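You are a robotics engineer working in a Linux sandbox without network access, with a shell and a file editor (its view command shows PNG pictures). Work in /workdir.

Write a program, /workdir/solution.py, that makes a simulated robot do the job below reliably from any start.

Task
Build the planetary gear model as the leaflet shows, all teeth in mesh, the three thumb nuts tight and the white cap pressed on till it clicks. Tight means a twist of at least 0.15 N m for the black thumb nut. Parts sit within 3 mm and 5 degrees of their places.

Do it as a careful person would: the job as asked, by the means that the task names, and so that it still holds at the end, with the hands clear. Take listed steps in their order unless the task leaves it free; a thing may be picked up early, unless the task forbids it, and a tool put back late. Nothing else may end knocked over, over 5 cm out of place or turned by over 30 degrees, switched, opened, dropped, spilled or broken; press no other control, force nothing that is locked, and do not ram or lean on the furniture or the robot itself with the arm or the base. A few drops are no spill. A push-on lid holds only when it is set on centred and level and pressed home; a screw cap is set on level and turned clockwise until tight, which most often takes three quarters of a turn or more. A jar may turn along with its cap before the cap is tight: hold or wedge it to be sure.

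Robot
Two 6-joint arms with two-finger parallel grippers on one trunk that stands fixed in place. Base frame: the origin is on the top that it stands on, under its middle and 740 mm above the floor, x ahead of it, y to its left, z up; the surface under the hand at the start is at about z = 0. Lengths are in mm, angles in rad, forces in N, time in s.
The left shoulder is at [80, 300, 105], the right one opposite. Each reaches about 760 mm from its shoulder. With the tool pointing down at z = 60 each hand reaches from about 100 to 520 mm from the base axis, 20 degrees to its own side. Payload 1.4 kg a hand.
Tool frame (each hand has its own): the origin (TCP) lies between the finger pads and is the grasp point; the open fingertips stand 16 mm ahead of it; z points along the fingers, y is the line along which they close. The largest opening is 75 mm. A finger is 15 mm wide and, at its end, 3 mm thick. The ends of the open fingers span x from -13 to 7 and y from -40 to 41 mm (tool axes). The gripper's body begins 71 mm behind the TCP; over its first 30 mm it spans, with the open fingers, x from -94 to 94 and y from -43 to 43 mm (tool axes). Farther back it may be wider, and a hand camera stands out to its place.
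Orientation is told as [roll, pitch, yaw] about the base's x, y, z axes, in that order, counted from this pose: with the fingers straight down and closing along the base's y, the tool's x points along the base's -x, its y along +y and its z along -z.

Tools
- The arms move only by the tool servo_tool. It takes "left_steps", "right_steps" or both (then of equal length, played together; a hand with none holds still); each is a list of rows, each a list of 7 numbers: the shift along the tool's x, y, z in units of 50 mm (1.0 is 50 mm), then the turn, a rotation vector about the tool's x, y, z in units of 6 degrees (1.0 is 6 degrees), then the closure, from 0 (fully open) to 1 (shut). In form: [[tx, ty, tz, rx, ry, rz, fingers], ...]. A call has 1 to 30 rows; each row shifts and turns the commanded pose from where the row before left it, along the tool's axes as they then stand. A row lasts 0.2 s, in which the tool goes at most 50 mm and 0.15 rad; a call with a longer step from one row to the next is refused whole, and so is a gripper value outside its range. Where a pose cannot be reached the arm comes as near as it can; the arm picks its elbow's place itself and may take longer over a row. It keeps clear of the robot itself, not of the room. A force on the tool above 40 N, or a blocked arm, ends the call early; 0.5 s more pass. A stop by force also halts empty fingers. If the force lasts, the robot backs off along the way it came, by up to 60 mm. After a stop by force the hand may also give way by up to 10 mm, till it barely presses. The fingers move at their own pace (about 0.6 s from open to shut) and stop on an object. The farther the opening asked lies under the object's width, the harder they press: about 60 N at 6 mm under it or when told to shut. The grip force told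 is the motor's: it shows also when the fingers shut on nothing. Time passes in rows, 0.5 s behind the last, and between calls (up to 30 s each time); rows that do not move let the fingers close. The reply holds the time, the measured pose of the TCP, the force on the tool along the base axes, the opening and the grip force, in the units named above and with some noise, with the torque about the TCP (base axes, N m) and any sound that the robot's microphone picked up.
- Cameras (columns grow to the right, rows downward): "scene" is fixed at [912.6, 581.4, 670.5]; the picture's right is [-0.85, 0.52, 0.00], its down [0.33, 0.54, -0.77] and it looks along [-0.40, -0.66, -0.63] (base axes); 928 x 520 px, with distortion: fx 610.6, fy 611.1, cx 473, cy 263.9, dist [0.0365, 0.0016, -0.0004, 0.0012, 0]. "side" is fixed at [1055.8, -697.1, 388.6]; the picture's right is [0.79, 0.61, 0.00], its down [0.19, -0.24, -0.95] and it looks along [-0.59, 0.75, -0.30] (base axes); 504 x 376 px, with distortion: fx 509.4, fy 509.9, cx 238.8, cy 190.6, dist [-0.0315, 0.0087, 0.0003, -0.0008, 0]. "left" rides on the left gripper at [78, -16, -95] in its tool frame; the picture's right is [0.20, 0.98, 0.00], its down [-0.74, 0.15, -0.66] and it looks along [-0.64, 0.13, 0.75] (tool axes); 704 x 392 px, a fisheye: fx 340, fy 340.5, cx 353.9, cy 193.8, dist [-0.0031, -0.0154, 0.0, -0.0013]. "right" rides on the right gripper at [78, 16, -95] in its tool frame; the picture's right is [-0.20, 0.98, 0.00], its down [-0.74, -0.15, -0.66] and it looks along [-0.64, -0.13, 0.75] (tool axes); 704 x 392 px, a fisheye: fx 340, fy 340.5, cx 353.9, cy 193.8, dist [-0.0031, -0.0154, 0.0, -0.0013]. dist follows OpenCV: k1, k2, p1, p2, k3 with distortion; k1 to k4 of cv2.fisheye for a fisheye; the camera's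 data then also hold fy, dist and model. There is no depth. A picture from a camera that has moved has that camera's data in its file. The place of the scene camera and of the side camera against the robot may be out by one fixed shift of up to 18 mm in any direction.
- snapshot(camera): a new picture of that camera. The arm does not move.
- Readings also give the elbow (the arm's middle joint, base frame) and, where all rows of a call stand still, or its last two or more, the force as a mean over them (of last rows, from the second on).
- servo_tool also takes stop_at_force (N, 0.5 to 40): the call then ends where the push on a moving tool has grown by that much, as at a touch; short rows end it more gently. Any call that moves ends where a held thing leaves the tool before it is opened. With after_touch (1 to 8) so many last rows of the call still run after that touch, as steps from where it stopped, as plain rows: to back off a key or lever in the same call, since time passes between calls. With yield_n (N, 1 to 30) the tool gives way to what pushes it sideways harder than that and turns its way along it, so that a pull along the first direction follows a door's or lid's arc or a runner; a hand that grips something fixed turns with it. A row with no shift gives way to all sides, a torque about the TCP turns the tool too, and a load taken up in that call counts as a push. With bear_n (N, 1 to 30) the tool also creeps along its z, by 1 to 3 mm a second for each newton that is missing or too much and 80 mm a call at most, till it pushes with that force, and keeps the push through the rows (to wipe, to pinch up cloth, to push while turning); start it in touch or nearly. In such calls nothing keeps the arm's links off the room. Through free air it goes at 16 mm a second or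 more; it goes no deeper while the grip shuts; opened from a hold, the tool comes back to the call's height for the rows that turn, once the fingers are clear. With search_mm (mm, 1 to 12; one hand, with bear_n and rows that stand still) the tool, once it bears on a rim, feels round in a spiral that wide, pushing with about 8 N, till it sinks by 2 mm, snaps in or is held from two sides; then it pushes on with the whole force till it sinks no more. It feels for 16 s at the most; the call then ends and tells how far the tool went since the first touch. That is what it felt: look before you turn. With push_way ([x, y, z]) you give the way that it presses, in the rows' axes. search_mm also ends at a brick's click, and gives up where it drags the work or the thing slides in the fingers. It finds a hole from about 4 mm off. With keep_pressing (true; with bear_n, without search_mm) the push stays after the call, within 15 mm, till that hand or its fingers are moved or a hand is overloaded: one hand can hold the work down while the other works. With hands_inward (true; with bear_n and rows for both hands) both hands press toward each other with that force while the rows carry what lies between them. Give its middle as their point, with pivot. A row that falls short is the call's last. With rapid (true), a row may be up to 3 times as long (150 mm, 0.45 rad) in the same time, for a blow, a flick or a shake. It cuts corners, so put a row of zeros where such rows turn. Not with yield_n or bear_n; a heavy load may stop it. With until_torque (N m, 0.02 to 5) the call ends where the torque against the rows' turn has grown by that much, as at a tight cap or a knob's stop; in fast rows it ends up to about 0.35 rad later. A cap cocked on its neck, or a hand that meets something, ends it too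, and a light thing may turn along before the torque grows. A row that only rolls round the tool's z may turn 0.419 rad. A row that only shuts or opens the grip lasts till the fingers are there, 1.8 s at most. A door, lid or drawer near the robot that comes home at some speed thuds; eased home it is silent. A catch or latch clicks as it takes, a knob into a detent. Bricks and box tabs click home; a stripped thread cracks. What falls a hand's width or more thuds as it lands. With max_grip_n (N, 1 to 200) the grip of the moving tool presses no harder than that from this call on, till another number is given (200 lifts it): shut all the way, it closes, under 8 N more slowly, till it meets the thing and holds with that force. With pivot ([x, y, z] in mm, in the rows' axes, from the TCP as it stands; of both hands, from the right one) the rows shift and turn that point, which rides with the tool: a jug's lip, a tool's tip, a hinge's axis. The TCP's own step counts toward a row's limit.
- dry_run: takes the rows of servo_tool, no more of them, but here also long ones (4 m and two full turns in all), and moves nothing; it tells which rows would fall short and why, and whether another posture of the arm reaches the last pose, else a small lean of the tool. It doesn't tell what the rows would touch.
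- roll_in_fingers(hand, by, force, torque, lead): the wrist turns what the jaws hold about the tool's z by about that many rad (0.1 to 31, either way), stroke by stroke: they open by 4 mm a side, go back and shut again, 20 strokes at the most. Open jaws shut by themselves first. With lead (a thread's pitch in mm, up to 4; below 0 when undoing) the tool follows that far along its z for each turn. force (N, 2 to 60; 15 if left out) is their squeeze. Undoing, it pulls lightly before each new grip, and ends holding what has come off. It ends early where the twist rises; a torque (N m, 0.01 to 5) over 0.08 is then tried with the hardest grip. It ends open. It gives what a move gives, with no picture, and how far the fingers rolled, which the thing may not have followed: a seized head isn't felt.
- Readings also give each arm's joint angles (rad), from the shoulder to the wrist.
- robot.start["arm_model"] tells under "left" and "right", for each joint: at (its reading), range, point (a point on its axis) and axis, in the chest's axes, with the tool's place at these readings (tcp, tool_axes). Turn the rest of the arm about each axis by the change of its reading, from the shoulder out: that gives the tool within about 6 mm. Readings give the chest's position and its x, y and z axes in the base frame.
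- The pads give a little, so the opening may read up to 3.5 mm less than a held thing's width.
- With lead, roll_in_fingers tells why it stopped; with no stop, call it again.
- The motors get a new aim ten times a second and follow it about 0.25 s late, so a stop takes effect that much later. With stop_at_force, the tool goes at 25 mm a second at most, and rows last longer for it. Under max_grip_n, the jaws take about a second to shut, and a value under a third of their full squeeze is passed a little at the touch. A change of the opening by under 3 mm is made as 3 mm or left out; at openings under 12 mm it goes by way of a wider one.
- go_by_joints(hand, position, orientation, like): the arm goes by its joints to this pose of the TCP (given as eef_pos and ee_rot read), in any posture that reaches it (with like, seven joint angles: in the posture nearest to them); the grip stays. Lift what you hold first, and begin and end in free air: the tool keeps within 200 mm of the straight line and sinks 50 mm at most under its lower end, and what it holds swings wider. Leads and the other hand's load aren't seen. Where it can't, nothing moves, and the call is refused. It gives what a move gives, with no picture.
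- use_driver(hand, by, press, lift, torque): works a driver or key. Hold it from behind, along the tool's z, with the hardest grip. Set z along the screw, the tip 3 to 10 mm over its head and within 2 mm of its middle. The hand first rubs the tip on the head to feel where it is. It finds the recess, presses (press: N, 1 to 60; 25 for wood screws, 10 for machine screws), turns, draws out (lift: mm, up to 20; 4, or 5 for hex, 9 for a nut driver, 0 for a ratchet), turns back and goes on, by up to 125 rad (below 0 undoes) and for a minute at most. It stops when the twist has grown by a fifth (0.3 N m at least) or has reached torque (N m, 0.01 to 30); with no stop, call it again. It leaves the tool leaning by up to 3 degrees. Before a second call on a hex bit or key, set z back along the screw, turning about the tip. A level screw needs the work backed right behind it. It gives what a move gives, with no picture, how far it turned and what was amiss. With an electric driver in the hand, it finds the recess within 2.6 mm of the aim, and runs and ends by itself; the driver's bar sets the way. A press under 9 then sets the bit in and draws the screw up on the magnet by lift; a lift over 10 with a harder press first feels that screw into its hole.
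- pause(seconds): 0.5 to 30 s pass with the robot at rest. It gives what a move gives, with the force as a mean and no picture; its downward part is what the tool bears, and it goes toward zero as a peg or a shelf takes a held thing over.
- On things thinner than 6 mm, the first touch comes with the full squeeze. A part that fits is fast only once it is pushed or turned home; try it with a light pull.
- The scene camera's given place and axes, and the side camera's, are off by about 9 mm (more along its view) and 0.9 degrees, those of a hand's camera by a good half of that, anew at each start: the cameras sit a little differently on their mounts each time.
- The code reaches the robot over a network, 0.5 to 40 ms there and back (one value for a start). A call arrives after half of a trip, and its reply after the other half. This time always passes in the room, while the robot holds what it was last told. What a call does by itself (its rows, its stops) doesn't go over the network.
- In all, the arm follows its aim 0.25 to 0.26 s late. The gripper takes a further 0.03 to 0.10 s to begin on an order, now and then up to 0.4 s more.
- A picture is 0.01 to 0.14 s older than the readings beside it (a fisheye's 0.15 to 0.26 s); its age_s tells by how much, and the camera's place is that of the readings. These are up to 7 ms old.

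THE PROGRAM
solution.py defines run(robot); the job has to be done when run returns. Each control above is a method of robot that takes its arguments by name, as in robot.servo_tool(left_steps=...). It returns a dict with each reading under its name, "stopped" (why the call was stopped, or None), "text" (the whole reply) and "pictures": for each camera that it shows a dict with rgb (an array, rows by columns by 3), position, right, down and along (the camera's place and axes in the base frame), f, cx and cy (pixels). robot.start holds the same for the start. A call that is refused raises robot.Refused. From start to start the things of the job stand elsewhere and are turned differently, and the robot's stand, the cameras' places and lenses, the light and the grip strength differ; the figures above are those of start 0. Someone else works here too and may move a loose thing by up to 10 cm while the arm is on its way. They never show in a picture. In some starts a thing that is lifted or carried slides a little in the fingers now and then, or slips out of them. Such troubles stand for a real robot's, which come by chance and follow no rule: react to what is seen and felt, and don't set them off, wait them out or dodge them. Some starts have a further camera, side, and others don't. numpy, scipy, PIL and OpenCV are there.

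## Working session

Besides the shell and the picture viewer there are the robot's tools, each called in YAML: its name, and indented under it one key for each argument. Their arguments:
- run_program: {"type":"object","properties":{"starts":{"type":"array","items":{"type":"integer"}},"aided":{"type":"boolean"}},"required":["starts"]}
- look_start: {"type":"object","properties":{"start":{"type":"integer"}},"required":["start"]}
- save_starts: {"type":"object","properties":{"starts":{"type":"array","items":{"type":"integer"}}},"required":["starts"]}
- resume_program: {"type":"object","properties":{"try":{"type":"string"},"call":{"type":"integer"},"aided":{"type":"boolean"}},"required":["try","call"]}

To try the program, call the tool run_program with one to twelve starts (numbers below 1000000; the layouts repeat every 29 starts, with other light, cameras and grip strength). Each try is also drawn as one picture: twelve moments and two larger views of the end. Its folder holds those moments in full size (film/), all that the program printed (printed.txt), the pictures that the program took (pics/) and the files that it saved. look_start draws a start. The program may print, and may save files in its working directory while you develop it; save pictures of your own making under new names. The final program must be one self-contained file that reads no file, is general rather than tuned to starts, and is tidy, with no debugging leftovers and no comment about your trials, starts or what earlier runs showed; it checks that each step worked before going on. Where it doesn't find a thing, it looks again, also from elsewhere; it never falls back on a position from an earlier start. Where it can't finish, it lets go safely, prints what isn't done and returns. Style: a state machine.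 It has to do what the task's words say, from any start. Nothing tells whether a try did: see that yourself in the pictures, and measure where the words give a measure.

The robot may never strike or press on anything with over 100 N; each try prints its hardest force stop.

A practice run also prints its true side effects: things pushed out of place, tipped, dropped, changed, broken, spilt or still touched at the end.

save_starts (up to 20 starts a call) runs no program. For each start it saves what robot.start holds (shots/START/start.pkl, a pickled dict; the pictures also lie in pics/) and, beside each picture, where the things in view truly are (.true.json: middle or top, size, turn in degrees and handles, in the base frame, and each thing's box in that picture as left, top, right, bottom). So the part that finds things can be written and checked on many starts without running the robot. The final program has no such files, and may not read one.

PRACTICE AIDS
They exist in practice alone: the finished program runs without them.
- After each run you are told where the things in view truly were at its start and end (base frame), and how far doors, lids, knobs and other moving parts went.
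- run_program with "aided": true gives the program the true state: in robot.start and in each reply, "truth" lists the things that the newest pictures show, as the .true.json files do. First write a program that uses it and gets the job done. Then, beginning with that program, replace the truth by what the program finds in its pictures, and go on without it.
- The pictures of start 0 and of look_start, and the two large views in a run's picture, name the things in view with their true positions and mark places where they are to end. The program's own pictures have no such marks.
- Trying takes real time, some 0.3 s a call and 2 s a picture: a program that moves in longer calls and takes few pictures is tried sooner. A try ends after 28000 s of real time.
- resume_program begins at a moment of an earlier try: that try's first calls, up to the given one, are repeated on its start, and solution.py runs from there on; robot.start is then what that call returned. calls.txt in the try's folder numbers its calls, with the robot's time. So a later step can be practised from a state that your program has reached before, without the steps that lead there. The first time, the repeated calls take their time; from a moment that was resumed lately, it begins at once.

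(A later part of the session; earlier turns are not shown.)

View /tmp/a.png

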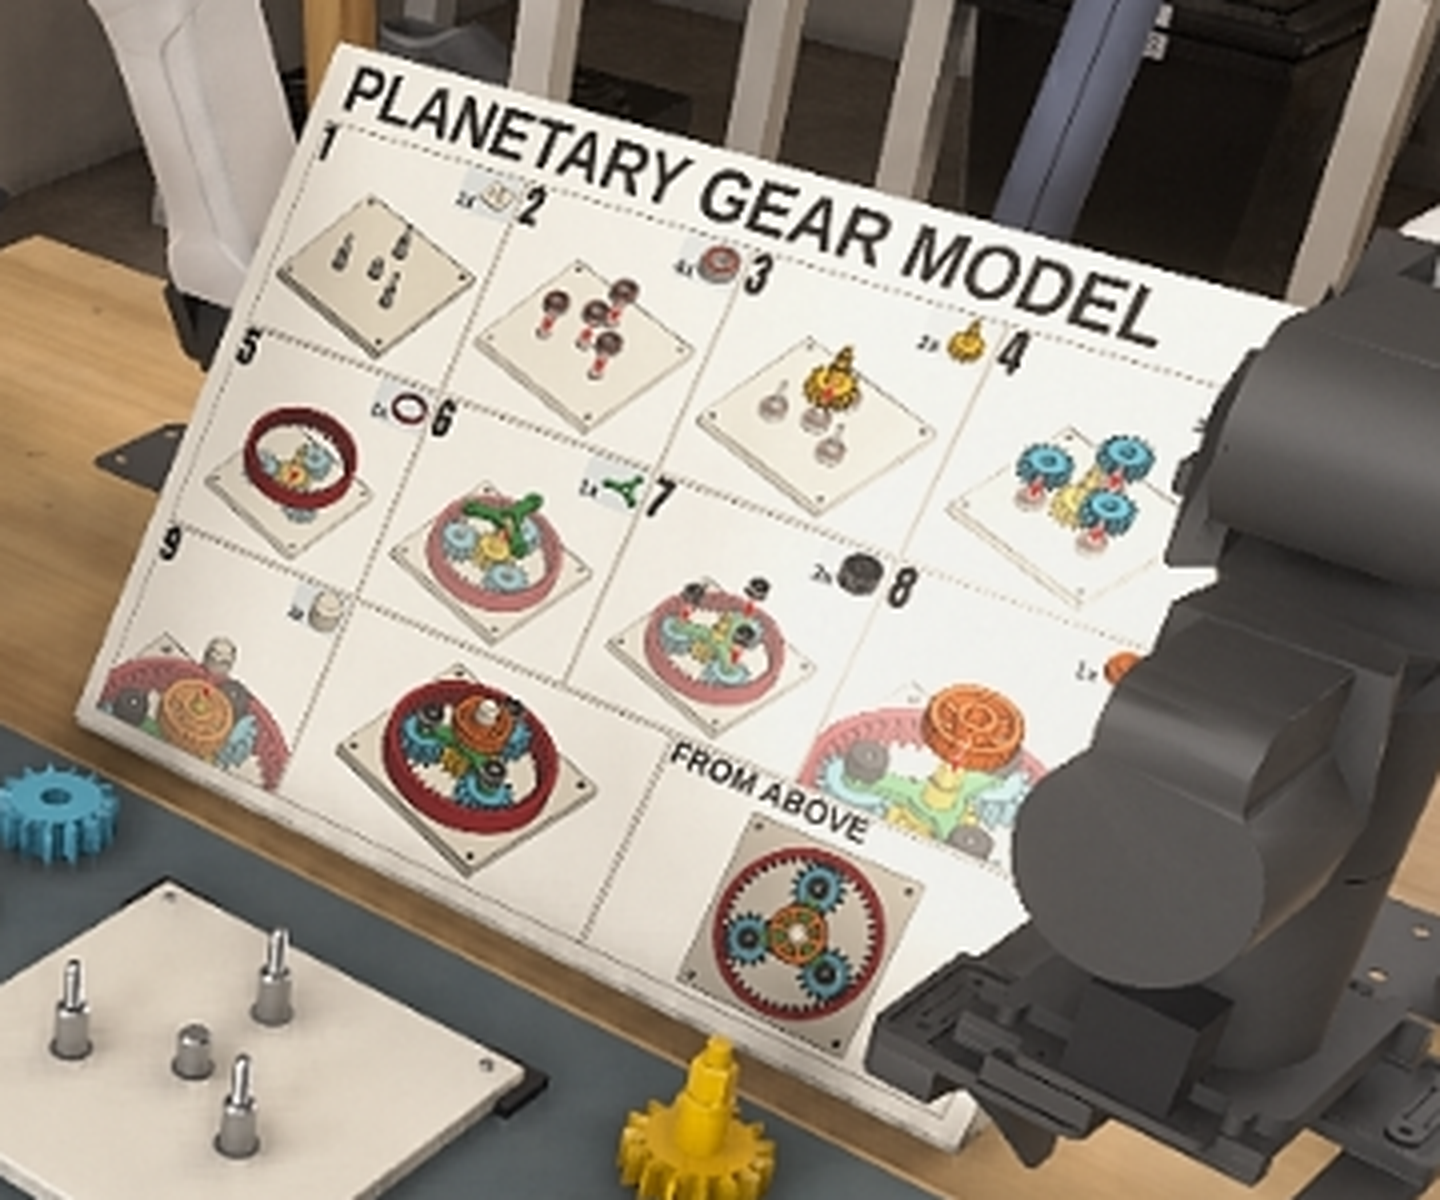

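View /tmp/b.png

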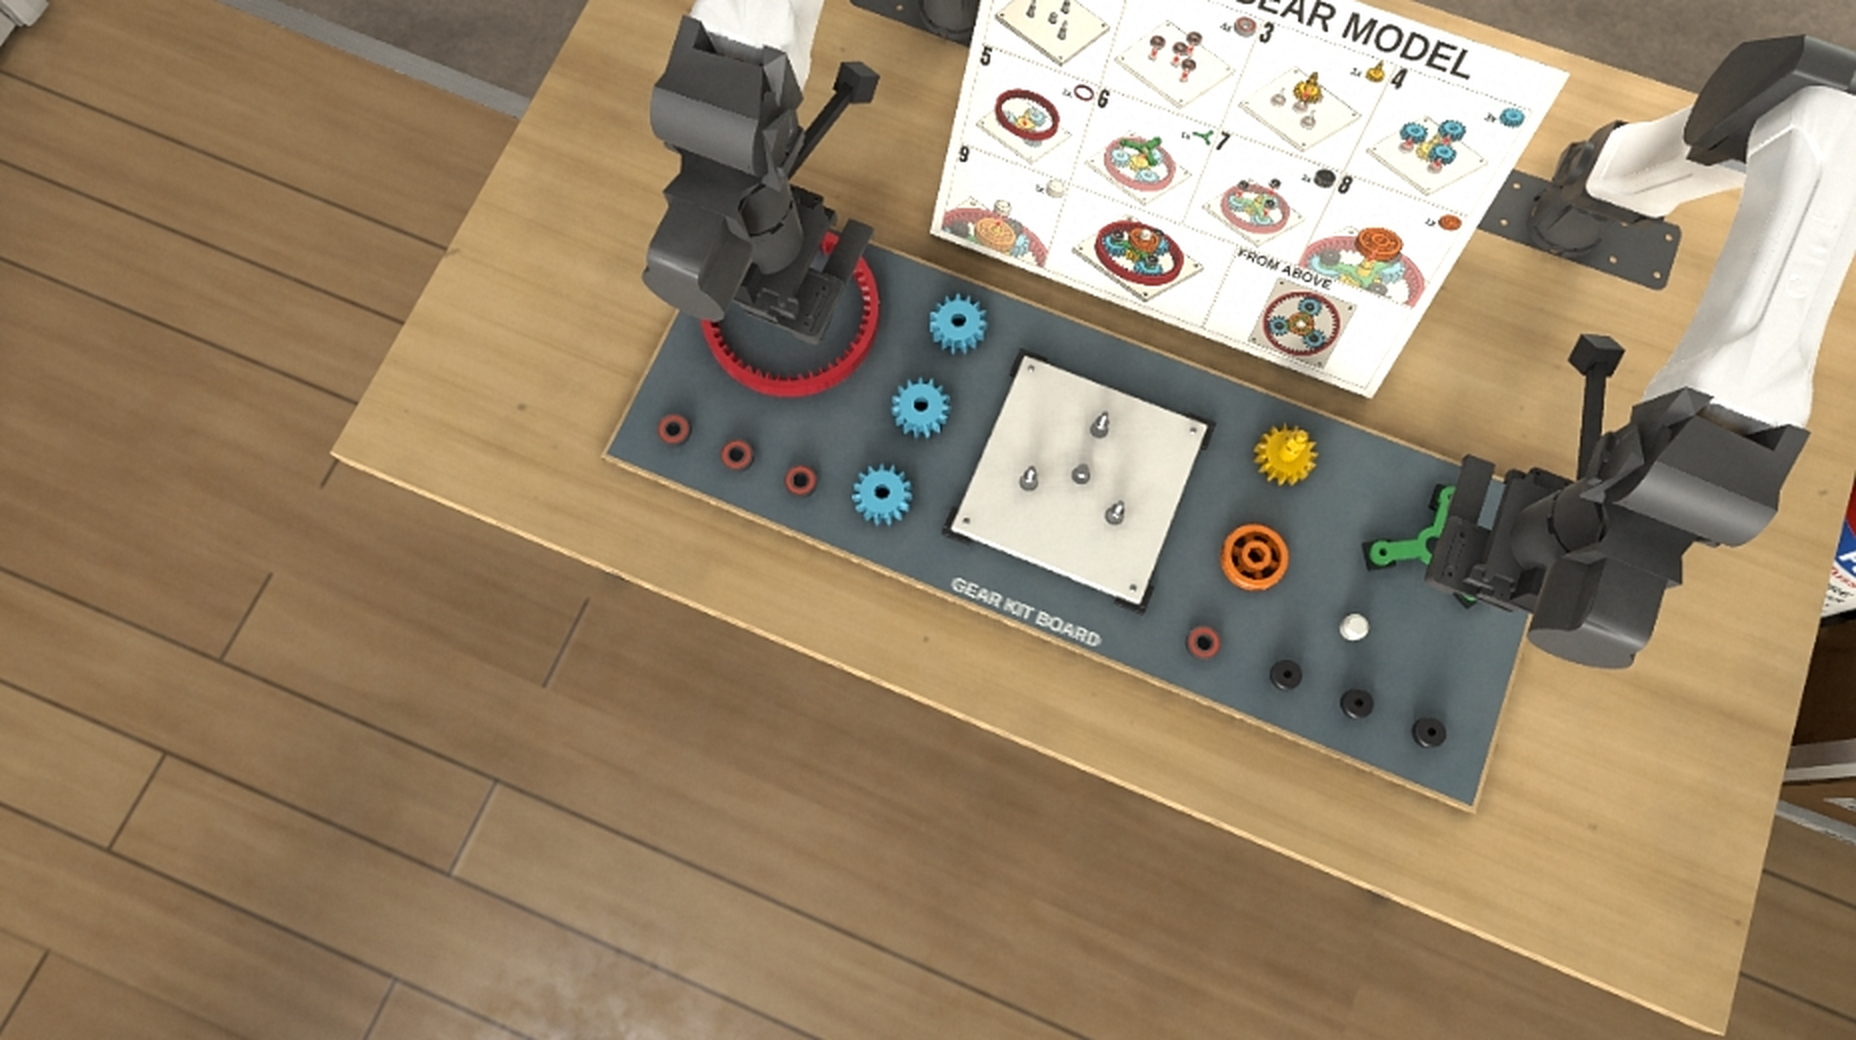

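```bash
cd /workdir; cat > solution.py <<'EOF'
import numpy as np, os, time, sys
from scipy.spatial.transform import Rotation as Rot
R0=np.diag([-1.,1,-1])
def rpy(r): return Rot.from_euler('xyz',r).as_matrix()@R0
def run(robot):
    print(os.getcwd(), sys.path[:3], os.path.exists('/workdir/shots'), os.listdir('.'))
    st={'r':robot.start}
    cmd={h:(np.array(robot.start[h+'_eef_pos']),rpy(robot.start[h+'_ee_rot'])) for h in('left','right')}
    def go(h,p,r,g=0,step=40,extra=0):
        p0,Ra=cmd[h]; p=np.array(p,float); Rb=rpy(r)
        rv=Rot.from_matrix(Ra.T@Rb).as_rotvec()
        n=int(max(1,np.ceil(np.linalg.norm(p-p0)/step),np.ceil(np.linalg.norm(rv)/0.14)))
        rows=[];R=Ra
        for i in range(n):
            rows.append(list(R.T@(p-p0)/n/50)+list(rv/n/np.radians(6))+[g]); R=R@Rot.from_rotvec(rv/n).as_matrix()
        rows+=[[0]*6+[g]]*extra
        t=time.time()
        o=robot.servo_tool(**{h+'_steps':[[float(x) for x in r_] for r_ in rows]})
        cmd[h]=(p,Rb)
        print(h,p,r,'->',o[h+'_eef_pos'],o[h+'_ee_rot'],o[h+'_force'],o['stopped'],list(o['pictures']),round(time.time()-t,2),o['time_s'])
        return o
    o=go('left',[400,292,160],[0,0,0]); print(o['text']); print(o.keys())
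    o=robot.snapshot(camera='left'); print(o['text']); print(o.keys()); print(o.get('truth'))
    go('left',[460,100,160],[0,0,0]); robot.snapshot(camera='left')
    go('left',[460,-20,130],[0,0,0]); robot.snapshot(camera='left')
    go('left',[480,-20,90],[0,0,0]); robot.snapshot(camera='left')
    go('left',[480,-20,90],[0,0,0],g=.7,extra=3); robot.snapshot(camera='left')
    go('left',[480,-20,90],[0,0,0],g=1,extra=3); robot.snapshot(camera='left')
    go('left',[480,135,110],[0,0,0]); robot.snapshot(camera='left')
    go('left',[420,135,110],[0,0,0]); robot.snapshot(camera='left')
    go('left',[490,135,60],[0,0,0]); robot.snapshot(camera='left')
    go('left',[555,135,60],[0,0,0]); robot.snapshot(camera='left')
    go('left',[555,225,60],[0,0,0]); robot.snapshot(camera='left')
    go('left',[430,275,70],[0,0,0]); robot.snapshot(camera='left')
    go('right',[455,-170,70],[0,0,0]); robot.snapshot(camera='right')
    go('right',[555,-240,60],[0,0,0]); robot.snapshot(camera='right')
    robot.snapshot(camera='scene')
EOF
```

```text
(no output)
```

run_program:
  starts: [0]
  aided: true

```text
start 0: the program ran to its end; ended at 17 s after 29 calls; force stops 0; side effects: none; picture: runs/003_start0/film.png
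truly, at the start (base frame, mm): sealed bearing middle [555.0, 125.0, 13.0], turned 90.0 degrees; sealed bearing middle [555.0, -240.0, 13.0], turned 90.0 degrees; sealed bearing middle [555.0, -300.0, 13.0], turned 90.0 degrees; sealed bearing middle [555.0, -360.0, 13.0], turned 90.0 degrees; sun gear middle [375.0, 135.0, 39.0], turned 90.0 degrees; planet gear middle [370.0, -170.0, 18.0], turned 90.0 degrees; planet gear middle [455.0, -170.0, 18.0], turned 90.0 degrees; planet gear middle [540.0, -170.0, 18.0], turned 90.0 degrees; ring gear middle [415.0, -312.0, 19.0], turned 90.0 degrees; planet carrier middle [394.0, 275.0, 20.0], turned 90.0 degrees; hand wheel middle [470.0, 140.0, 16.0], turned 90.0 degrees; black thumb nut middle [555.0, 195.0, 16.0], turned 90.0 degrees; black thumb nut middle [555.0, 255.0, 16.0], turned 90.0 degrees; black thumb nut middle [555.0, 315.0, 16.0], turned 90.0 degrees; shaft cap middle [495.0, 235.0, 16.0], turned 90.0 degrees; gear model base middle [460.0, -20.0, 34.0], turned 90.0 degrees
truly, at the end (base frame, mm): sealed bearing middle [555.0, 125.0, 13.0], turned 90.0 degrees; sealed bearing middle [555.0, -240.0, 13.0], turned 90.0 degrees; sealed bearing middle [555.0, -300.0, 13.0], turned 90.0 degrees; sealed bearing middle [555.0, -360.0, 13.0], turned 90.0 degrees; sun gear middle [375.0, 135.0, 39.0], turned 90.0 degrees; planet gear middle [370.0, -170.0, 18.0], turned 90.0 degrees; planet gear middle [455.0, -170.0, 18.0], turned 90.0 degrees; planet gear middle [540.0, -170.0, 18.0], turned 90.0 degrees; ring gear middle [415.0, -312.0, 19.0], turned 90.0 degrees; planet carrier middle [394.0, 275.0, 20.0], turned 90.0 degrees; hand wheel middle [470.0, 140.0, 16.0], turned 90.0 degrees; black thumb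 nut middle [555.0, 195.0, 16.0], turned 90.0 degrees; black thumb nut middle [555.0, 255.0, 16.0], turned 90.0 degrees; black thumb nut middle [555.0, 315.0, 16.0], turned 90.0 degrees; shaft cap middle [495.0, 235.0, 16.0], turned 90.0 degrees; gear model base middle [460.0, -20.0, 34.0], turned 90.0 degrees
op_z': [9.0, 28.0]}, {'name': 'planet carrier', 'centre': [394.0, 275.0, 20.0], 'size': [97.0, 86.0, 6.0], 'yaw': 90.0, 'tilt': 0, 'foot_top_z': [17.0, 23.0]}, {'name': 'hand wheel', 'centre': [470.0, 140.0, 16.0], 'size': [54.0, 54.0, 14.0], 'yaw': 90.0, 'tilt': 0, 'foot_top_z': [9.0, 23.0]}, {'name': 'black thumb nut', 'centre': [555.0, 195.0, 16.0], 'size': [24.0, 24.0, 14.0], 'yaw': 90.0, 'tilt': 0, 'foot_top_z': [9.0, 23.0]}, {'name': 'black thumb nut', 'centre': [555.0, 255.0, 16.0], 'size': [24.0, 24.0, 14.0], 'yaw': 90.0, 'tilt': 0, 'foot_top_z': [9.0, 23.0]}, {'name': 'black thumb nut', 'centre': [555.0, 315.0, 16.0], 'size': [24.0, 24.0, 14.0], 'yaw': 90.0, 'tilt': 0, 'foot_top_z': [9.0, 23.0]}, {'name': 'shaft cap', 'centre': [495.0, 235.0, 16.0], 'size': [20.0, 20.0, 14.0], 'yaw': 90.0, 'tilt': 0, 'foot_top_z': [9.0, 23.0]}, {'name': 'gear model base', 'centre': [460.0, -20.0, 34.0], 'size': [170.0, 170.0, 49.0], 'yaw': 90.0, 'tilt': 0, 'foot_top_z': [9.0, 58.0]}]
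left [460. 100. 160.] [0, 0, 0] -> [401.8, 268.9, 154.6] [-0.021, -0.022, -0.016] [-6.0, 1.0, -2.7] None [] 0.63 1.7
left [460. -20. 130.] [0, 0, 0] -> [395.2, 153.3, 125.9] [-0.014, 0.012, -0.024] [-8.4, 4.3, -5.0] None [] 0.99 3.1
left [480. -20.  90.] [0, 0, 0] -> [420.3, 146.1, 94.0] [-0.023, -0.012, -0.005] [1.2, -1.5, 3.0] None [] 0.68 4.0
left [480. -20.  90.] [0, 0, 0] -> [422.3, 145.6, 93.3] [-0.024, -0.021, -0.005] [0.5, -0.3, 3.8] None [] 1.31 5.8
left [480. -20.  90.] [0, 0, 0] -> [422.3, 145.8, 93.2] [-0.024, -0.021, -0.005] [-0.2, -1.3, 2.3] None [] 1.19 7.3
left [480. 135. 110.] [0, 0, 0] -> [429.0, 304.5, 93.7] [-0.014, 0.002, 0.035] [8.5, 0.4, 1.4] None [] 1.14 8.7
left [420. 135. 110.] [0, 0, 0] -> [361.7, 305.4, 100.1] [-0.014, 0.027, 0.014] [5.9, 0.5, 2.6] None [] 0.75 9.6
left [490. 135.  60.] [0, 0, 0] -> [427.4, 305.7, 53.7] [-0.014, 0.009, 0.012] [-8.1, -0.6, -2.0] None [] 0.93 10.8
left [555. 135.  60.] [0, 0, 0] -> [510.4, 306.9, 59.3] [-0.014, -0.072, 0.012] [-10.3, -0.8, -2.5] None [] 0.8 11.7
left [555. 225.  60.] [0, 0, 0] -> [505.8, 395.5, 60.2] [-0.003, -0.049, 0.024] [-10.4, -1.3, -1.9] None [] 0.89 12.9
left [430. 275.  70.] [0, 0, 0] -> [368.6, 440.4, 54.3] [-0.028, 0.039, 0.021] [5.4, 2.1, 0.7] None [] 1.1 14.2
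right [ 455. -170.   70.] [0, 0, 0] -> [446.4, -170.1, 75.1] [0.016, 0.019, 0.023] [-8.8, -2.6, -3.2] None [] 1.14 15.6
right [ 555. -240.   60.] [0, 0, 0] -> [495.0, -188.2, 76.8] [0.028, -0.049, -0.019] [-5.0, -1.0, -1.4] None [] 0.75 16.6
```

```bash
cd /workdir; ls -R runs/003_start0 | head -80; cut -c1-400 runs/003_start0/printed.txt; cat runs/003_start0/calls.txt | cut -c1-300
```

```text
runs/003_start0:
calls.txt
film
film.png
pics
printed.txt
solution.py

runs/003_start0/film:
00_0s.png
01_0s.png
02_6s.png
03_6s.png
04_11s.png
05_11s.png
06_17s.png
07_17s.png
08_17s.png
09_17s.png
10_17s.png
11_17s.png

runs/003_start0/pics:
000_left.json
000_left.png
000_right.json
000_right.png
000_scene.json
000_scene.png
000_side.json
000_side.png
002_left.json
002_left.png
004_left.json
004_left.png
006_left.json
006_left.png
008_left.json
008_left.png
011_left.json
011_left.png
013_left.json
013_left.png
015_left.json
015_left.png
017_left.json
017_left.png
020_left.json
020_left.png
022_left.json
022_left.png
024_left.json
024_left.png
026_left.json
026_left.png
028_right.json
028_right.png
031_right.json
031_right.png
032_scene.json
032_scene.png
left [400. 292. 160.] [0, 0, 0] -> [401.9, 290.6, 151.7] [-0.021, -0.026, 0.002] [-6.3, 1.5, -4.3] None [] 0.77 1.0
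time_s: 1.0
left_eef_pos: [401.9, 290.6, 151.7]
left_ee_rot: [-0.021, -0.026, 0.002]
left_force: [-6.3, 1.5, -4.3]
left_moment: [-0.09, -0.1, -0.02]
left_gripper_width: 75.0
left_gripper_force: 0.1
left_joint angles: [0.016, 0.44, 0.0, 1.176, 1.501, 1.55, 0.017]
left_elbow: [192.0, 297.9, 344.0]
left hand out of reach, approached as far as the arm can: row 2 (row 2: joint 4 at its end (1 is at the shoulder); short by 7.0 mm and 0.0 rad)
right_eef_pos: [399.8, -293.1, 122.5]
right_ee_rot: [0.019, 0.003, 0.005]
right_force: [-0.1, -0.1, -0.6]
right_moment: [-0.01, 0.01, -0.05]
right_gripper_width: 75.0
right_gripper_force: 0.1
right_joint angles: [0.01, 0.443, 0.0, 1.292, 1.41, 1.552, 0.005]
right_elbow: [193.0, -298.9, 343.0]
left joints allow a turn about the tool's z of: [2.094, -2.094]
chest position: [0.0, -0.1, 105.1]
chest axes: [[1.0, 0.0, 0.0], [0.0, 1.0, 0.0], [0.0, 0.0, 1.0]]
dict_keys(['stopped', 'text', 'time_s', 'left_eef_pos', 'left_ee_rot', 'left_force', 'left_moment', 'left_gripper_width', 'left_gripper_force', 'left_joint angles', 'left_elbow', 'left hand out of reach, approached as far as the arm can', 'right_eef_pos', 'right_ee_rot', 'right_force', 'right_moment', 'right_gripper_width', 'right_gripper_force', 'right_joint angles', 'right_elbow', "left joints a
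taken
dict_keys(['stopped', 'text', 'taken', 'truth', 'pictures'])
[{'name': 'sealed bearing', 'centre': [555.0, 125.0, 13.0], 'size': [28.0, 28.0, 8.0], 'yaw': 90.0, 'tilt': 0, 'foot_top_z': [9.0, 17.0]}, {'name': 'sealed bearing', 'centre': [555.0, -240.0, 13.0], 'size': [28.0, 28.0, 8.0], 'yaw': 90.0, 'tilt': 0, 'foot_top_z': [9.0, 17.0]}, {'name': 'sealed bearing', 'centre': [555.0, -300.0, 13.0], 'size': [28.0, 28.0, 8.0], 'yaw': 90.0, 'tilt': 0, 'foot_top_z
left [460. 100. 160.] [0, 0, 0] -> [401.8, 268.9, 154.6] [-0.021, -0.022, -0.016] [-6.0, 1.0, -2.7] None [] 0.63 1.7
left [460. -20. 130.] [0, 0, 0] -> [395.2, 153.3, 125.9] [-0.014, 0.012, -0.024] [-8.4, 4.3, -5.0] None [] 0.99 3.1
left [480. -20.  90.] [0, 0, 0] -> [420.3, 146.1, 94.0] [-0.023, -0.012, -0.005] [1.2, -1.5, 3.0] None [] 0.68 4.0
left [480. -20.  90.] [0, 0, 0] -> [422.3, 145.6, 93.3] [-0.024, -0.021, -0.005] [0.5, -0.3, 3.8] None [] 1.31 5.8
left [480. -20.  90.] [0, 0, 0] -> [422.3, 145.8, 93.2] [-0.024, -0.021, -0.005] [-0.2, -1.3, 2.3] None [] 1.19 7.3
left [480. 135. 110.] [0, 0, 0] -> [429.0, 304.5, 93.7] [-0.014, 0.002, 0.035] [8.5, 0.4, 1.4] None [] 1.14 8.7
left [420. 135. 110.] [0, 0, 0] -> [361.7, 305.4, 100.1] [-0.014, 0.027, 0.014] [5.9, 0.5, 2.6] None [] 0.75 9.6
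left [490. 135.  60.] [0, 0, 0] -> [427.4, 305.7, 53.7] [-0.014, 0.009, 0.012] [-8.1, -0.6, -2.0] None [] 0.93 10.8
left [555. 135.  60.] [0, 0, 0] -> [510.4, 306.9, 59.3] [-0.014, -0.072, 0.012] [-10.3, -0.8, -2.5] None [] 0.8 11.7
left [555. 225.  60.] [0, 0, 0] -> [505.8, 395.5, 60.2] [-0.003, -0.049, 0.024] [-10.4, -1.3, -1.9] None [] 0.89 12.9
left [430. 275.  70.] [0, 0, 0] -> [368.6, 440.4, 54.3] [-0.028, 0.039, 0.021] [5.4, 2.1, 0.7] None [] 1.1 14.2
right [ 455. -170.   70.] [0, 0, 0] -> [446.4, -170.1, 75.1] [0.016, 0.019, 0.023] [-8.8, -2.6, -3.2] None [] 1.14 15.6
right [ 555. -240.   60.] [0, 0, 0] -> [495.0, -188.2, 76.8] [0.028, -0.049, -0.019] [-5.0, -1.0, -1.4] None [] 0.75 16.6
1 1.0 s servo_tool
2 1.0 s snapshot
3 1.7 s servo_tool
4 1.7 s snapshot
5 3.1 s servo_tool
6 3.1 s snapshot
7 4.0 s servo_tool
8 4.0 s snapshot
9 5.8 s servo_tool
10 5.8 s snapshot
11 7.3 s servo_tool
12 7.3 s snapshot
13 8.7 s servo_tool
14 8.7 s snapshot
15 9.6 s servo_tool
16 9.7 s snapshot
17 10.8 s servo_tool
18 10.8 s snapshot
19 11.7 s servo_tool
20 11.8 s snapshot
21 12.9 s servo_tool
22 12.9 s snapshot
23 14.2 s servo_tool
24 14.3 s snapshot
25 15.6 s servo_tool
26 15.6 s snapshot
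27 16.6 s servo_tool
28 16.6 s snapshot
29 16.6 s snapshot
```

View /workdir/runs/003_start0/film.png

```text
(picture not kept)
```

```bash
mkdir -p /workdir/dev; cd /workdir/dev; cat > kin.py <<'EOF'
import numpy as np
from scipy.spatial.transform import Rotation as Rot
R0=np.diag([-1.,1,-1])
def rpy(r): return Rot.from_euler('xyz',r).as_matrix()@R0
def to_rpy(R): return Rot.from_matrix(R@R0).as_euler('xyz')
def expm(v):
    v=np.asarray(v,float); a=np.linalg.norm(v)
    if a<1e-12: return np.eye(3)
    k=v/a; K=np.array([[0,-k[2],k[1]],[k[2],0,-k[0]],[-k[1],k[0],0]])
    return np.eye(3)+np.sin(a)*K+(1-np.cos(a))*K@K
def logm(R): return Rot.from_matrix(R).as_rotvec()
J6=[0,1,3,4,5,6]
class Kin:
    def __init__(s,start,h):
        m=start['arm_model'][h]
        s.at=np.array(m['at'])[J6]; s.rng=np.array(m['range'])[J6]
        c=np.array(start['chest position'],float)
        s.pt=np.array(m['point'])[J6]+c; s.ax=np.array(m['axis'])[J6]; s.ax/=np.linalg.norm(s.ax,axis=1)[:,None]
        s.tcp=np.array(m['tcp'])+c; s.Rt=Rot.from_matrix(np.array(m['tool_axes']).T).as_matrix()
    def fk(s,q,jac=False):
        R=np.eye(3); t=np.zeros(3); P=[];A=[]
        for i in range(6):
            P.append(R@s.pt[i]+t); A.append(R@s.ax[i])
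            Ri=expm(s.ax[i]*(q[i]-s.at[i]))
            t=t+R@(s.pt[i]-Ri@s.pt[i]); R=R@Ri
        p=R@s.tcp+t; Rr=R@s.Rt
        if not jac: return p,Rr
        A=np.array(A);P=np.array(P)
        return p,Rr,np.vstack([np.cross(A,p-P).T,A.T])
    def ik(s,p,R,q0=None):
        q=np.array(s.at if q0 is None else q0,float)
        for _ in range(60):
            pp,RR,J=s.fk(q,True)
            e=np.r_[p-pp,logm(R@RR.T)*200]; J=J.copy(); J[3:]*=200
            if np.linalg.norm(e)<1e-5: break
            d=np.linalg.solve(J.T@J+1e-2*np.eye(6),J.T@e)
            q+=d*min(1,0.3/np.abs(d).max())
        return q,np.linalg.norm(e)
    def margin(s,q): return np.minimum(q-s.rng[:,0],s.rng[:,1]-q)
    def down(s,p,tilt,turn=0.):
        """tool leaning outwards by tilt, closing across the arm, then turned about the vertical"""
        az=np.arctan2(p[1]-s.pt[0][1],p[0]-s.pt[0][0])
        return expm([0,0,az+turn])@expm([0,-tilt,0])@R0
EOF
python3 -c "
from kin import *
import pickle
st=pickle.load(open('../shots/0/start.pkl','rb'))
np.set_printoptions(precision=3,suppress=True,linewidth=150)
for h in ('left','right'):
    k=Kin(st,h)
    for name,xy in dict(c=(460,-20),p1=(415,-20),p2=(482.5,19),p3=(482.5,-59),b1=(555,125),b2=(555,-240),b4=(555,-360),pl3=(540,-170),nut=(555,255),sun=(375,135),ring=(400,-40)).items():
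        out=[]
        for z in (20,35,55,80,110,150):
            p=np.array([*xy,z],float)
            for t in range(-10,60):
                q,e=k.ik(p,k.down(p,np.radians(t)))
                if e<1e-3 and k.margin(q).min()>0: out.append(t);break
            else: out.append(None)
        print(h,name,round(np.hypot(xy[0]-60,xy[1]-k.pt[0][1])),out)
"

```

```text
left c 512 [11, 12, 14, 17, 20, 25]
left p1 478 [3, 4, 6, 9, 13, 18]
left p2 507 [10, 11, 13, 15, 19, 24]
left p3 554 [21, 22, 24, 26, 29, 34]
left b1 525 [14, 15, 17, 19, 23, 28]
left b2 732 [None, None, None, None, None, None]
left b4 825 [None, None, None, None, None, None]
left pl3 672 [48, 49, 50, 52, 54, 58]
left nut 497 [8, 9, 11, 13, 17, 22]
left sun 356 [-10, -10, -10, -10, -6, 2]
left ring 481 [4, 5, 7, 10, 13, 19]
right c 488 [5, 7, 9, 11, 15, 20]
right p1 452 [-2, -1, 1, 4, 8, 14]
right p2 529 [15, 16, 18, 20, 24, 29]
right p3 486 [5, 6, 8, 11, 14, 20]
right b1 652 [43, 44, 45, 47, 50, 54]
right b2 499 [8, 9, 11, 13, 17, 22]
right b4 499 [8, 9, 11, 13, 17, 22]
right pl3 497 [8, 9, 11, 13, 17, 22]
right nut 744 [None, None, None, None, None, None]
right sun 537 [17, 18, 20, 22, 25, 30]
right ring 428 [-7, -5, -3, 0, 4, 10]
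```

```bash
cd /workdir/runs/003_start0/pics; python3 -c "
from PIL import Image
fs=['008_left','011_left','013_left','020_left','022_left','028_right']
W=Image.new('RGB',(704*2,392*3))
for i,f in enumerate(fs): W.paste(Image.open(f+'.png'),((i%2)*704,(i//2)*392))
W.save('/tmp/m.png')
"; cat 011_left.json
```

```text
{"position": [342.3, 132.8, 188.3], "right": [-0.1966, 0.9801, -0.0281], "down": [0.7268, 0.1649, 0.6667], "along": [0.6581, 0.1106, -0.7448], "f": 340.0, "cx": 353.9, "cy": 193.8, "fy": 340.5, "dist": [-0.0031, -0.0154, 0.0, -0.0013], "model": "fisheye", "age_s": 0.194}
```

View /tmp/m.png

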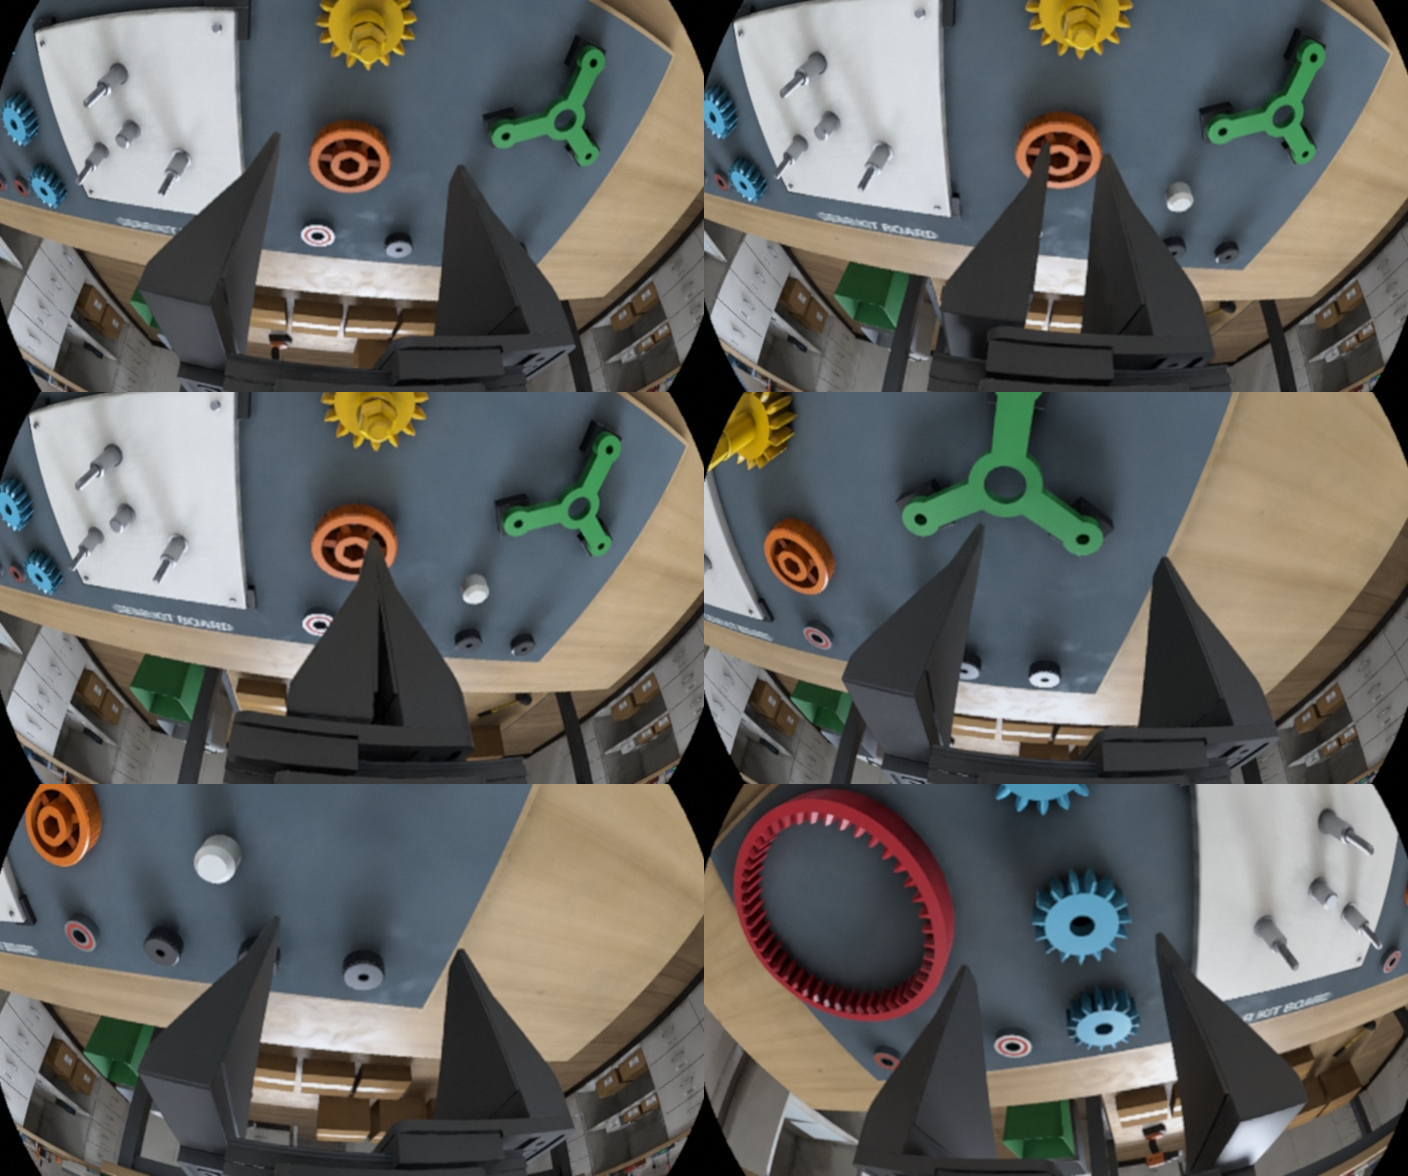

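```bash
cd /workdir/dev; cat > lab.py <<'EOF'
import numpy as np, pickle, time, atexit
from kin import *
np.set_printoptions(precision=3,suppress=True,linewidth=170)
class Log:
    """wraps the robot, keeps every reply"""
    def __init__(s,robot):
        s.r=robot; s.start=robot.start; s.Refused=robot.Refused; s.f=open('log.pkl','wb'); s.n=0
        s.add('start',{},robot.start)
    def add(s,name,kw,o):
        pickle.dump((s.n,name,kw,o),s.f); s.f.flush(); s.n+=1
    def __getattr__(s,name):
        def f(**kw):
            o=getattr(s.r,name)(**kw); s.add(name,kw,o); return o
        return f
def readlog(d):
    out=[]
    with open(d+'/log.pkl','rb') as f:
        while True:
            try: out.append(pickle.load(f))
            except EOFError: return out
class A:
    def __init__(s,robot,h,start=None):
        s.r=robot;s.h=h;s.k=Kin(start or robot.start,h); s.take(robot.start); s.cp,s.cR=s.p.copy(),s.R.copy(); s.g=0; s.qc=s.k.ik(s.cp,s.cR)[0]
    def take(s,o):
        s.o=o; s.p=np.array(o[s.h+'_eef_pos']); s.R=rpy(o[s.h+'_ee_rot']); s.q=np.array(o[s.h+'_joint angles'])[J6]; s.F=np.array(o[s.h+'_force']); s.M=np.array(o[s.h+'_moment']); s.w=o[s.h+'_gripper_width']
    def play(s,poses,g=None,**kw):
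        if g is not None: s.g=g
        rows=[];p,R=s.cp,s.cR
        for p1,R1 in poses:
            rows.append([float(x) for x in np.r_[R.T@(p1-p)/50,logm(R.T@R1)/np.radians(6),s.g]]); p,R=p1,R1
        o=s.r.servo_tool(**{s.h+'_steps':rows},**kw); s.take(o); s.cp,s.cR=np.array(p,float),R; s.qc=s.k.ik(p,R,s.qc)[0]
        if o['stopped'] or 'reach' in o['text']: print('!!',o['stopped'],[l for l in o['text'].split('\n') if 'reach' in l])
        return o
    def line(s,p,R,g=None,step=30,extra=0,**kw):
        p=np.array(p,float); rv=logm(s.cR.T@R)
        n=int(max(1,np.ceil(np.linalg.norm(p-s.cp)/step),np.ceil(np.linalg.norm(rv)/0.12)))
        return s.play([(s.cp+(p-s.cp)*i/n,s.cR@expm(rv*i/n)) for i in range(1,n+1)]+[(p,R)]*extra,g,**kw)
    def go(s,p,tilt,turn=0,g=None,**kw):
        p=np.array(p,float); return s.line(p,s.k.down(p,np.radians(tilt),np.radians(turn)),g,**kw)
    def joints(s,q,n=1,extra=0,**kw):
        return s.play([s.k.fk(s.qc+(q-s.qc)*i/n) for i in range(1,n+1)]+[s.k.fk(q)]*extra,**kw)
    def snap(s): return s.r.snapshot(camera=s.h)['pictures'][s.h]
    def show(s,t=''): print(t,s.h,'cmd',s.cp,'err',s.p-s.cp,'dq',(s.q-s.qc)*1000,'F',s.F,'w',s.w)
EOF
cd ..; cat > solution.py <<'EOF'
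import sys; sys.path.insert(0,'/workdir/dev')
from lab import *
def run(robot):
    r=Log(robot); L=A(r,'left'); R=A(r,'right')
    R.go([470,-120,110],22); R.show(); R.snap()
    R.go([460,-20,110],22); R.show(); R.snap()
    q0=R.qc.copy()
    for j in range(6):
        for d in list(np.arange(1,7)*.008)+list(np.arange(5,-7,-1)*.008)+list(np.arange(-5,1)*.008):
            q=q0.copy(); q[j]+=d; R.joints(q)
            print(j,round(d,3),(R.q-q0)*1000,(R.k.ik(R.p,R.R,R.q)[0]-q0)*1000,R.F,R.M)
    R.snap()
    R.go([460,-20,80],22); R.show(); R.snap()
    R.go([440,-170,90],20); R.show(); R.snap()
    R.go([455,-170,55],20); R.show(); R.snap()
    R.go([555,-240,55],20); R.show(); R.snap()
    R.go([555,-240,35],20); R.show(); R.snap()
    R.go([480,-310,70],20); R.show(); R.snap()
    R.go([400,-300,120],10)
    L.go([420,135,120],20); L.show(); L.snap()
    L.go([385,135,100],20); L.show(); L.snap()
    L.go([470,140,100],20); L.show(); L.snap()
    L.go([470,140,50],20); L.show(); L.snap()
    L.go([495,235,50],20); L.show(); L.snap()
    L.go([555,255,45],20); L.show(); L.snap()
    L.go([394,275,55],20); L.show(); L.snap()
    L.go([420,200,130],20); L.show(); L.snap()
    L.go([460,-20,110],25); L.show(); L.snap()
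    L.go([460,-20,80],25); L.show(); L.snap()
    r.snapshot(camera='scene');r.snapshot(camera='side')
EOF
```

```text
(no output)
```

run_program:
  starts: [0]
  aided: true

```text
start 0: the program ran to its end; ended at 132 s after 184 calls; force stops 0; side effects: pg leaflet is still touched; picture: runs/004_start0/film.png
truly, at the start (base frame, mm): sealed bearing middle [555.0, 125.0, 13.0], turned 90.0 degrees; sealed bearing middle [555.0, -240.0, 13.0], turned 90.0 degrees; sealed bearing middle [555.0, -300.0, 13.0], turned 90.0 degrees; sealed bearing middle [555.0, -360.0, 13.0], turned 90.0 degrees; sun gear middle [375.0, 135.0, 39.0], turned 90.0 degrees; planet gear middle [370.0, -170.0, 18.0], turned 90.0 degrees; planet gear middle [455.0, -170.0, 18.0], turned 90.0 degrees; planet gear middle [540.0, -170.0, 18.0], turned 90.0 degrees; ring gear middle [415.0, -312.0, 19.0], turned 90.0 degrees; planet carrier middle [394.0, 275.0, 20.0], turned 90.0 degrees; hand wheel middle [470.0, 140.0, 16.0], turned 90.0 degrees; black thumb nut middle [555.0, 195.0, 16.0], turned 90.0 degrees; black thumb nut middle [555.0, 255.0, 16.0], turned 90.0 degrees; black thumb nut middle [555.0, 315.0, 16.0], turned 90.0 degrees; shaft cap middle [495.0, 235.0, 16.0], turned 90.0 degrees; gear model base middle [460.0, -20.0, 34.0], turned 90.0 degrees
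truly, at the end (base frame, mm): sealed bearing middle [555.0, 125.0, 13.0], turned 90.0 degrees; sealed bearing middle [555.0, -240.0, 13.0], turned 90.0 degrees; sealed bearing middle [555.0, -300.0, 13.0], turned 90.0 degrees; sealed bearing middle [555.0, -360.0, 13.0], turned 90.0 degrees; sun gear middle [375.0, 135.0, 39.0], turned 90.0 degrees; planet gear middle [370.0, -170.0, 18.0], turned 90.0 degrees; planet gear middle [455.0, -170.0, 18.0], turned 90.0 degrees; planet gear middle [540.0, -170.0, 18.0], turned 90.0 degrees; ring gear middle [415.0, -312.0, 19.0], turned 90.0 degrees; planet carrier middle [394.0, 275.0, 20.0], turned 90.0 degrees; hand wheel middle [470.0, 140.0, 16.0], turned 90.0 degrees; black thumb nut middle [555.0, 195.0, 16.0], turned 90.0 degrees; black thumb nut middle [555.0, 255.0, 16.0], turned 90.0 degrees; black thumb nut middle [555.0, 315.0, 16.0], turned 90.0 degrees; shaft cap middle [495.0, 235.0, 16.0], turned 90.0 degrees; gear model base middle [460.0, -20.0, 34.0], turned 90.0 degrees
.871] [0.4 0.  0.7] [ 0.04 -0.04  0.1 ]
5 -0.008 [  0.185  -6.076   8.814 -13.319 -10.696 -20.924] [ -1.038  -5.218   6.377 -11.038 -11.267 -22.295] [3.3 0.7 2.1] [0.02 0.01 0.07]
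5 0.0 [ -1.815  -6.076   8.814 -13.319 -10.696 -20.924] [ -1.412  -5.52    7.289 -11.664 -10.644 -20.794] [2.6 1.  1.9] [0.02 0.   0.08]
 right cmd [460. -20.  80.] err [-4.8 -3.6 -2. ] dq [ -1.815   3.881  -5.232  30.77  -10.696 -18.924] F [4.1 3.3 2.8] w 75.0
 right cmd [ 440. -170.   90.] err [-1.1  1.3 -5.7] dq [  2.225  30.786 -23.467  28.194  -4.695   0.082] F [7.4 2.4 1.6] w 75.0
 right cmd [ 455. -170.   55.] err [-2.1  1.8 12.1] dq [  2.907 -17.785 -23.676  35.972  -4.695   0.081] F [1.1 0.6 1.9] w 75.0
 right cmd [ 555. -240.   55.] err [4.5 1.9 7.9] dq [  1.255 -30.52   29.314 -42.282   0.303   5.076] F [-10.4  -2.9  -2.8] w 75.0
 right cmd [ 555. -240.   35.] err [-1.8  1.3 14.9] dq [  1.255 -26.293 -12.207  25.013  -1.697   5.076] F [1.5 0.7 2.9] w 75.0
 right cmd [ 480. -310.   70.] err [-1.1  2.6 -7.9] dq [  4.65   31.7   -17.98   21.792   0.304   9.081] F [7.7 0.2 1.8] w 75.0
 left cmd [420. 135. 120.] err [-3.5 -1.4 -5.4] dq [ -3.554  29.597 -24.302  35.265 -24.723   5.041] F [ 4.  -2.4  1.2] w 75.0
 left cmd [385. 135. 100.] err [-2.9  1.2 -3.6] dq [ -8.56   30.285 -28.532  43.806 -18.723   3.041] F [ 6.1 -2.3  1.5] w 75.0
 left cmd [470. 140. 100.] err [ 0.  -6.1  4.6] dq [  5.123 -21.799  18.894 -28.536 -15.723   9.042] F [-6.6  2.7 -2.7] w 75.0
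 left cmd [470. 140.  50.] err [-7.2 -3.6  9.7] dq [  7.123 -15.16  -19.477  47.197 -15.723   9.042] F [ 0.1 -0.2  2. ] w 75.0
 left cmd [495. 235.  50.] err [-3.9 -6.6  3.2] dq [ 10.876  -7.12   -2.064  14.743 -11.723  14.042] F [ 2.7 -0.6  1.3] w 75.0
 left cmd [555. 255.  45.] err [ 2.2 -5.7  7.3] dq [  5.519 -31.398  31.672 -36.715 -10.723  10.042] F [-9.8  0.7 -2.4] w 75.0
 left cmd [394. 275.  55.] err [-2.2 -3.9 -2.4] dq [  5.565  19.085 -17.541  26.016 -11.723   5.041] F [ 5.4 -1.   1.2] w 75.0
 left cmd [420. 200. 130.] err [ 3.9 -3.7  3.4] dq [  0.289 -20.741  17.731 -40.431 -13.723   2.041] F [-4.5  2.1 -2.5] w 75.0
!! stopped in row 8 (left hand): the arm was blocked (upper arm on something outside); the commanded pose is now the measured one []
 left cmd [460. -20. 110.] err [-1.3 71.2 38.6] dq [-121.61  -272.634  304.264  -92.804  -10.723   19.042] F [ 4.3 -1.7  2.8] w 75.0
 left cmd [460. -20.  80.] err [-6.4 75.6 38.9] dq [-124.61  -257.016  262.646  -31.805  -10.723   19.042] F [ 2.2 -1.4  2.5] w 75.0
```

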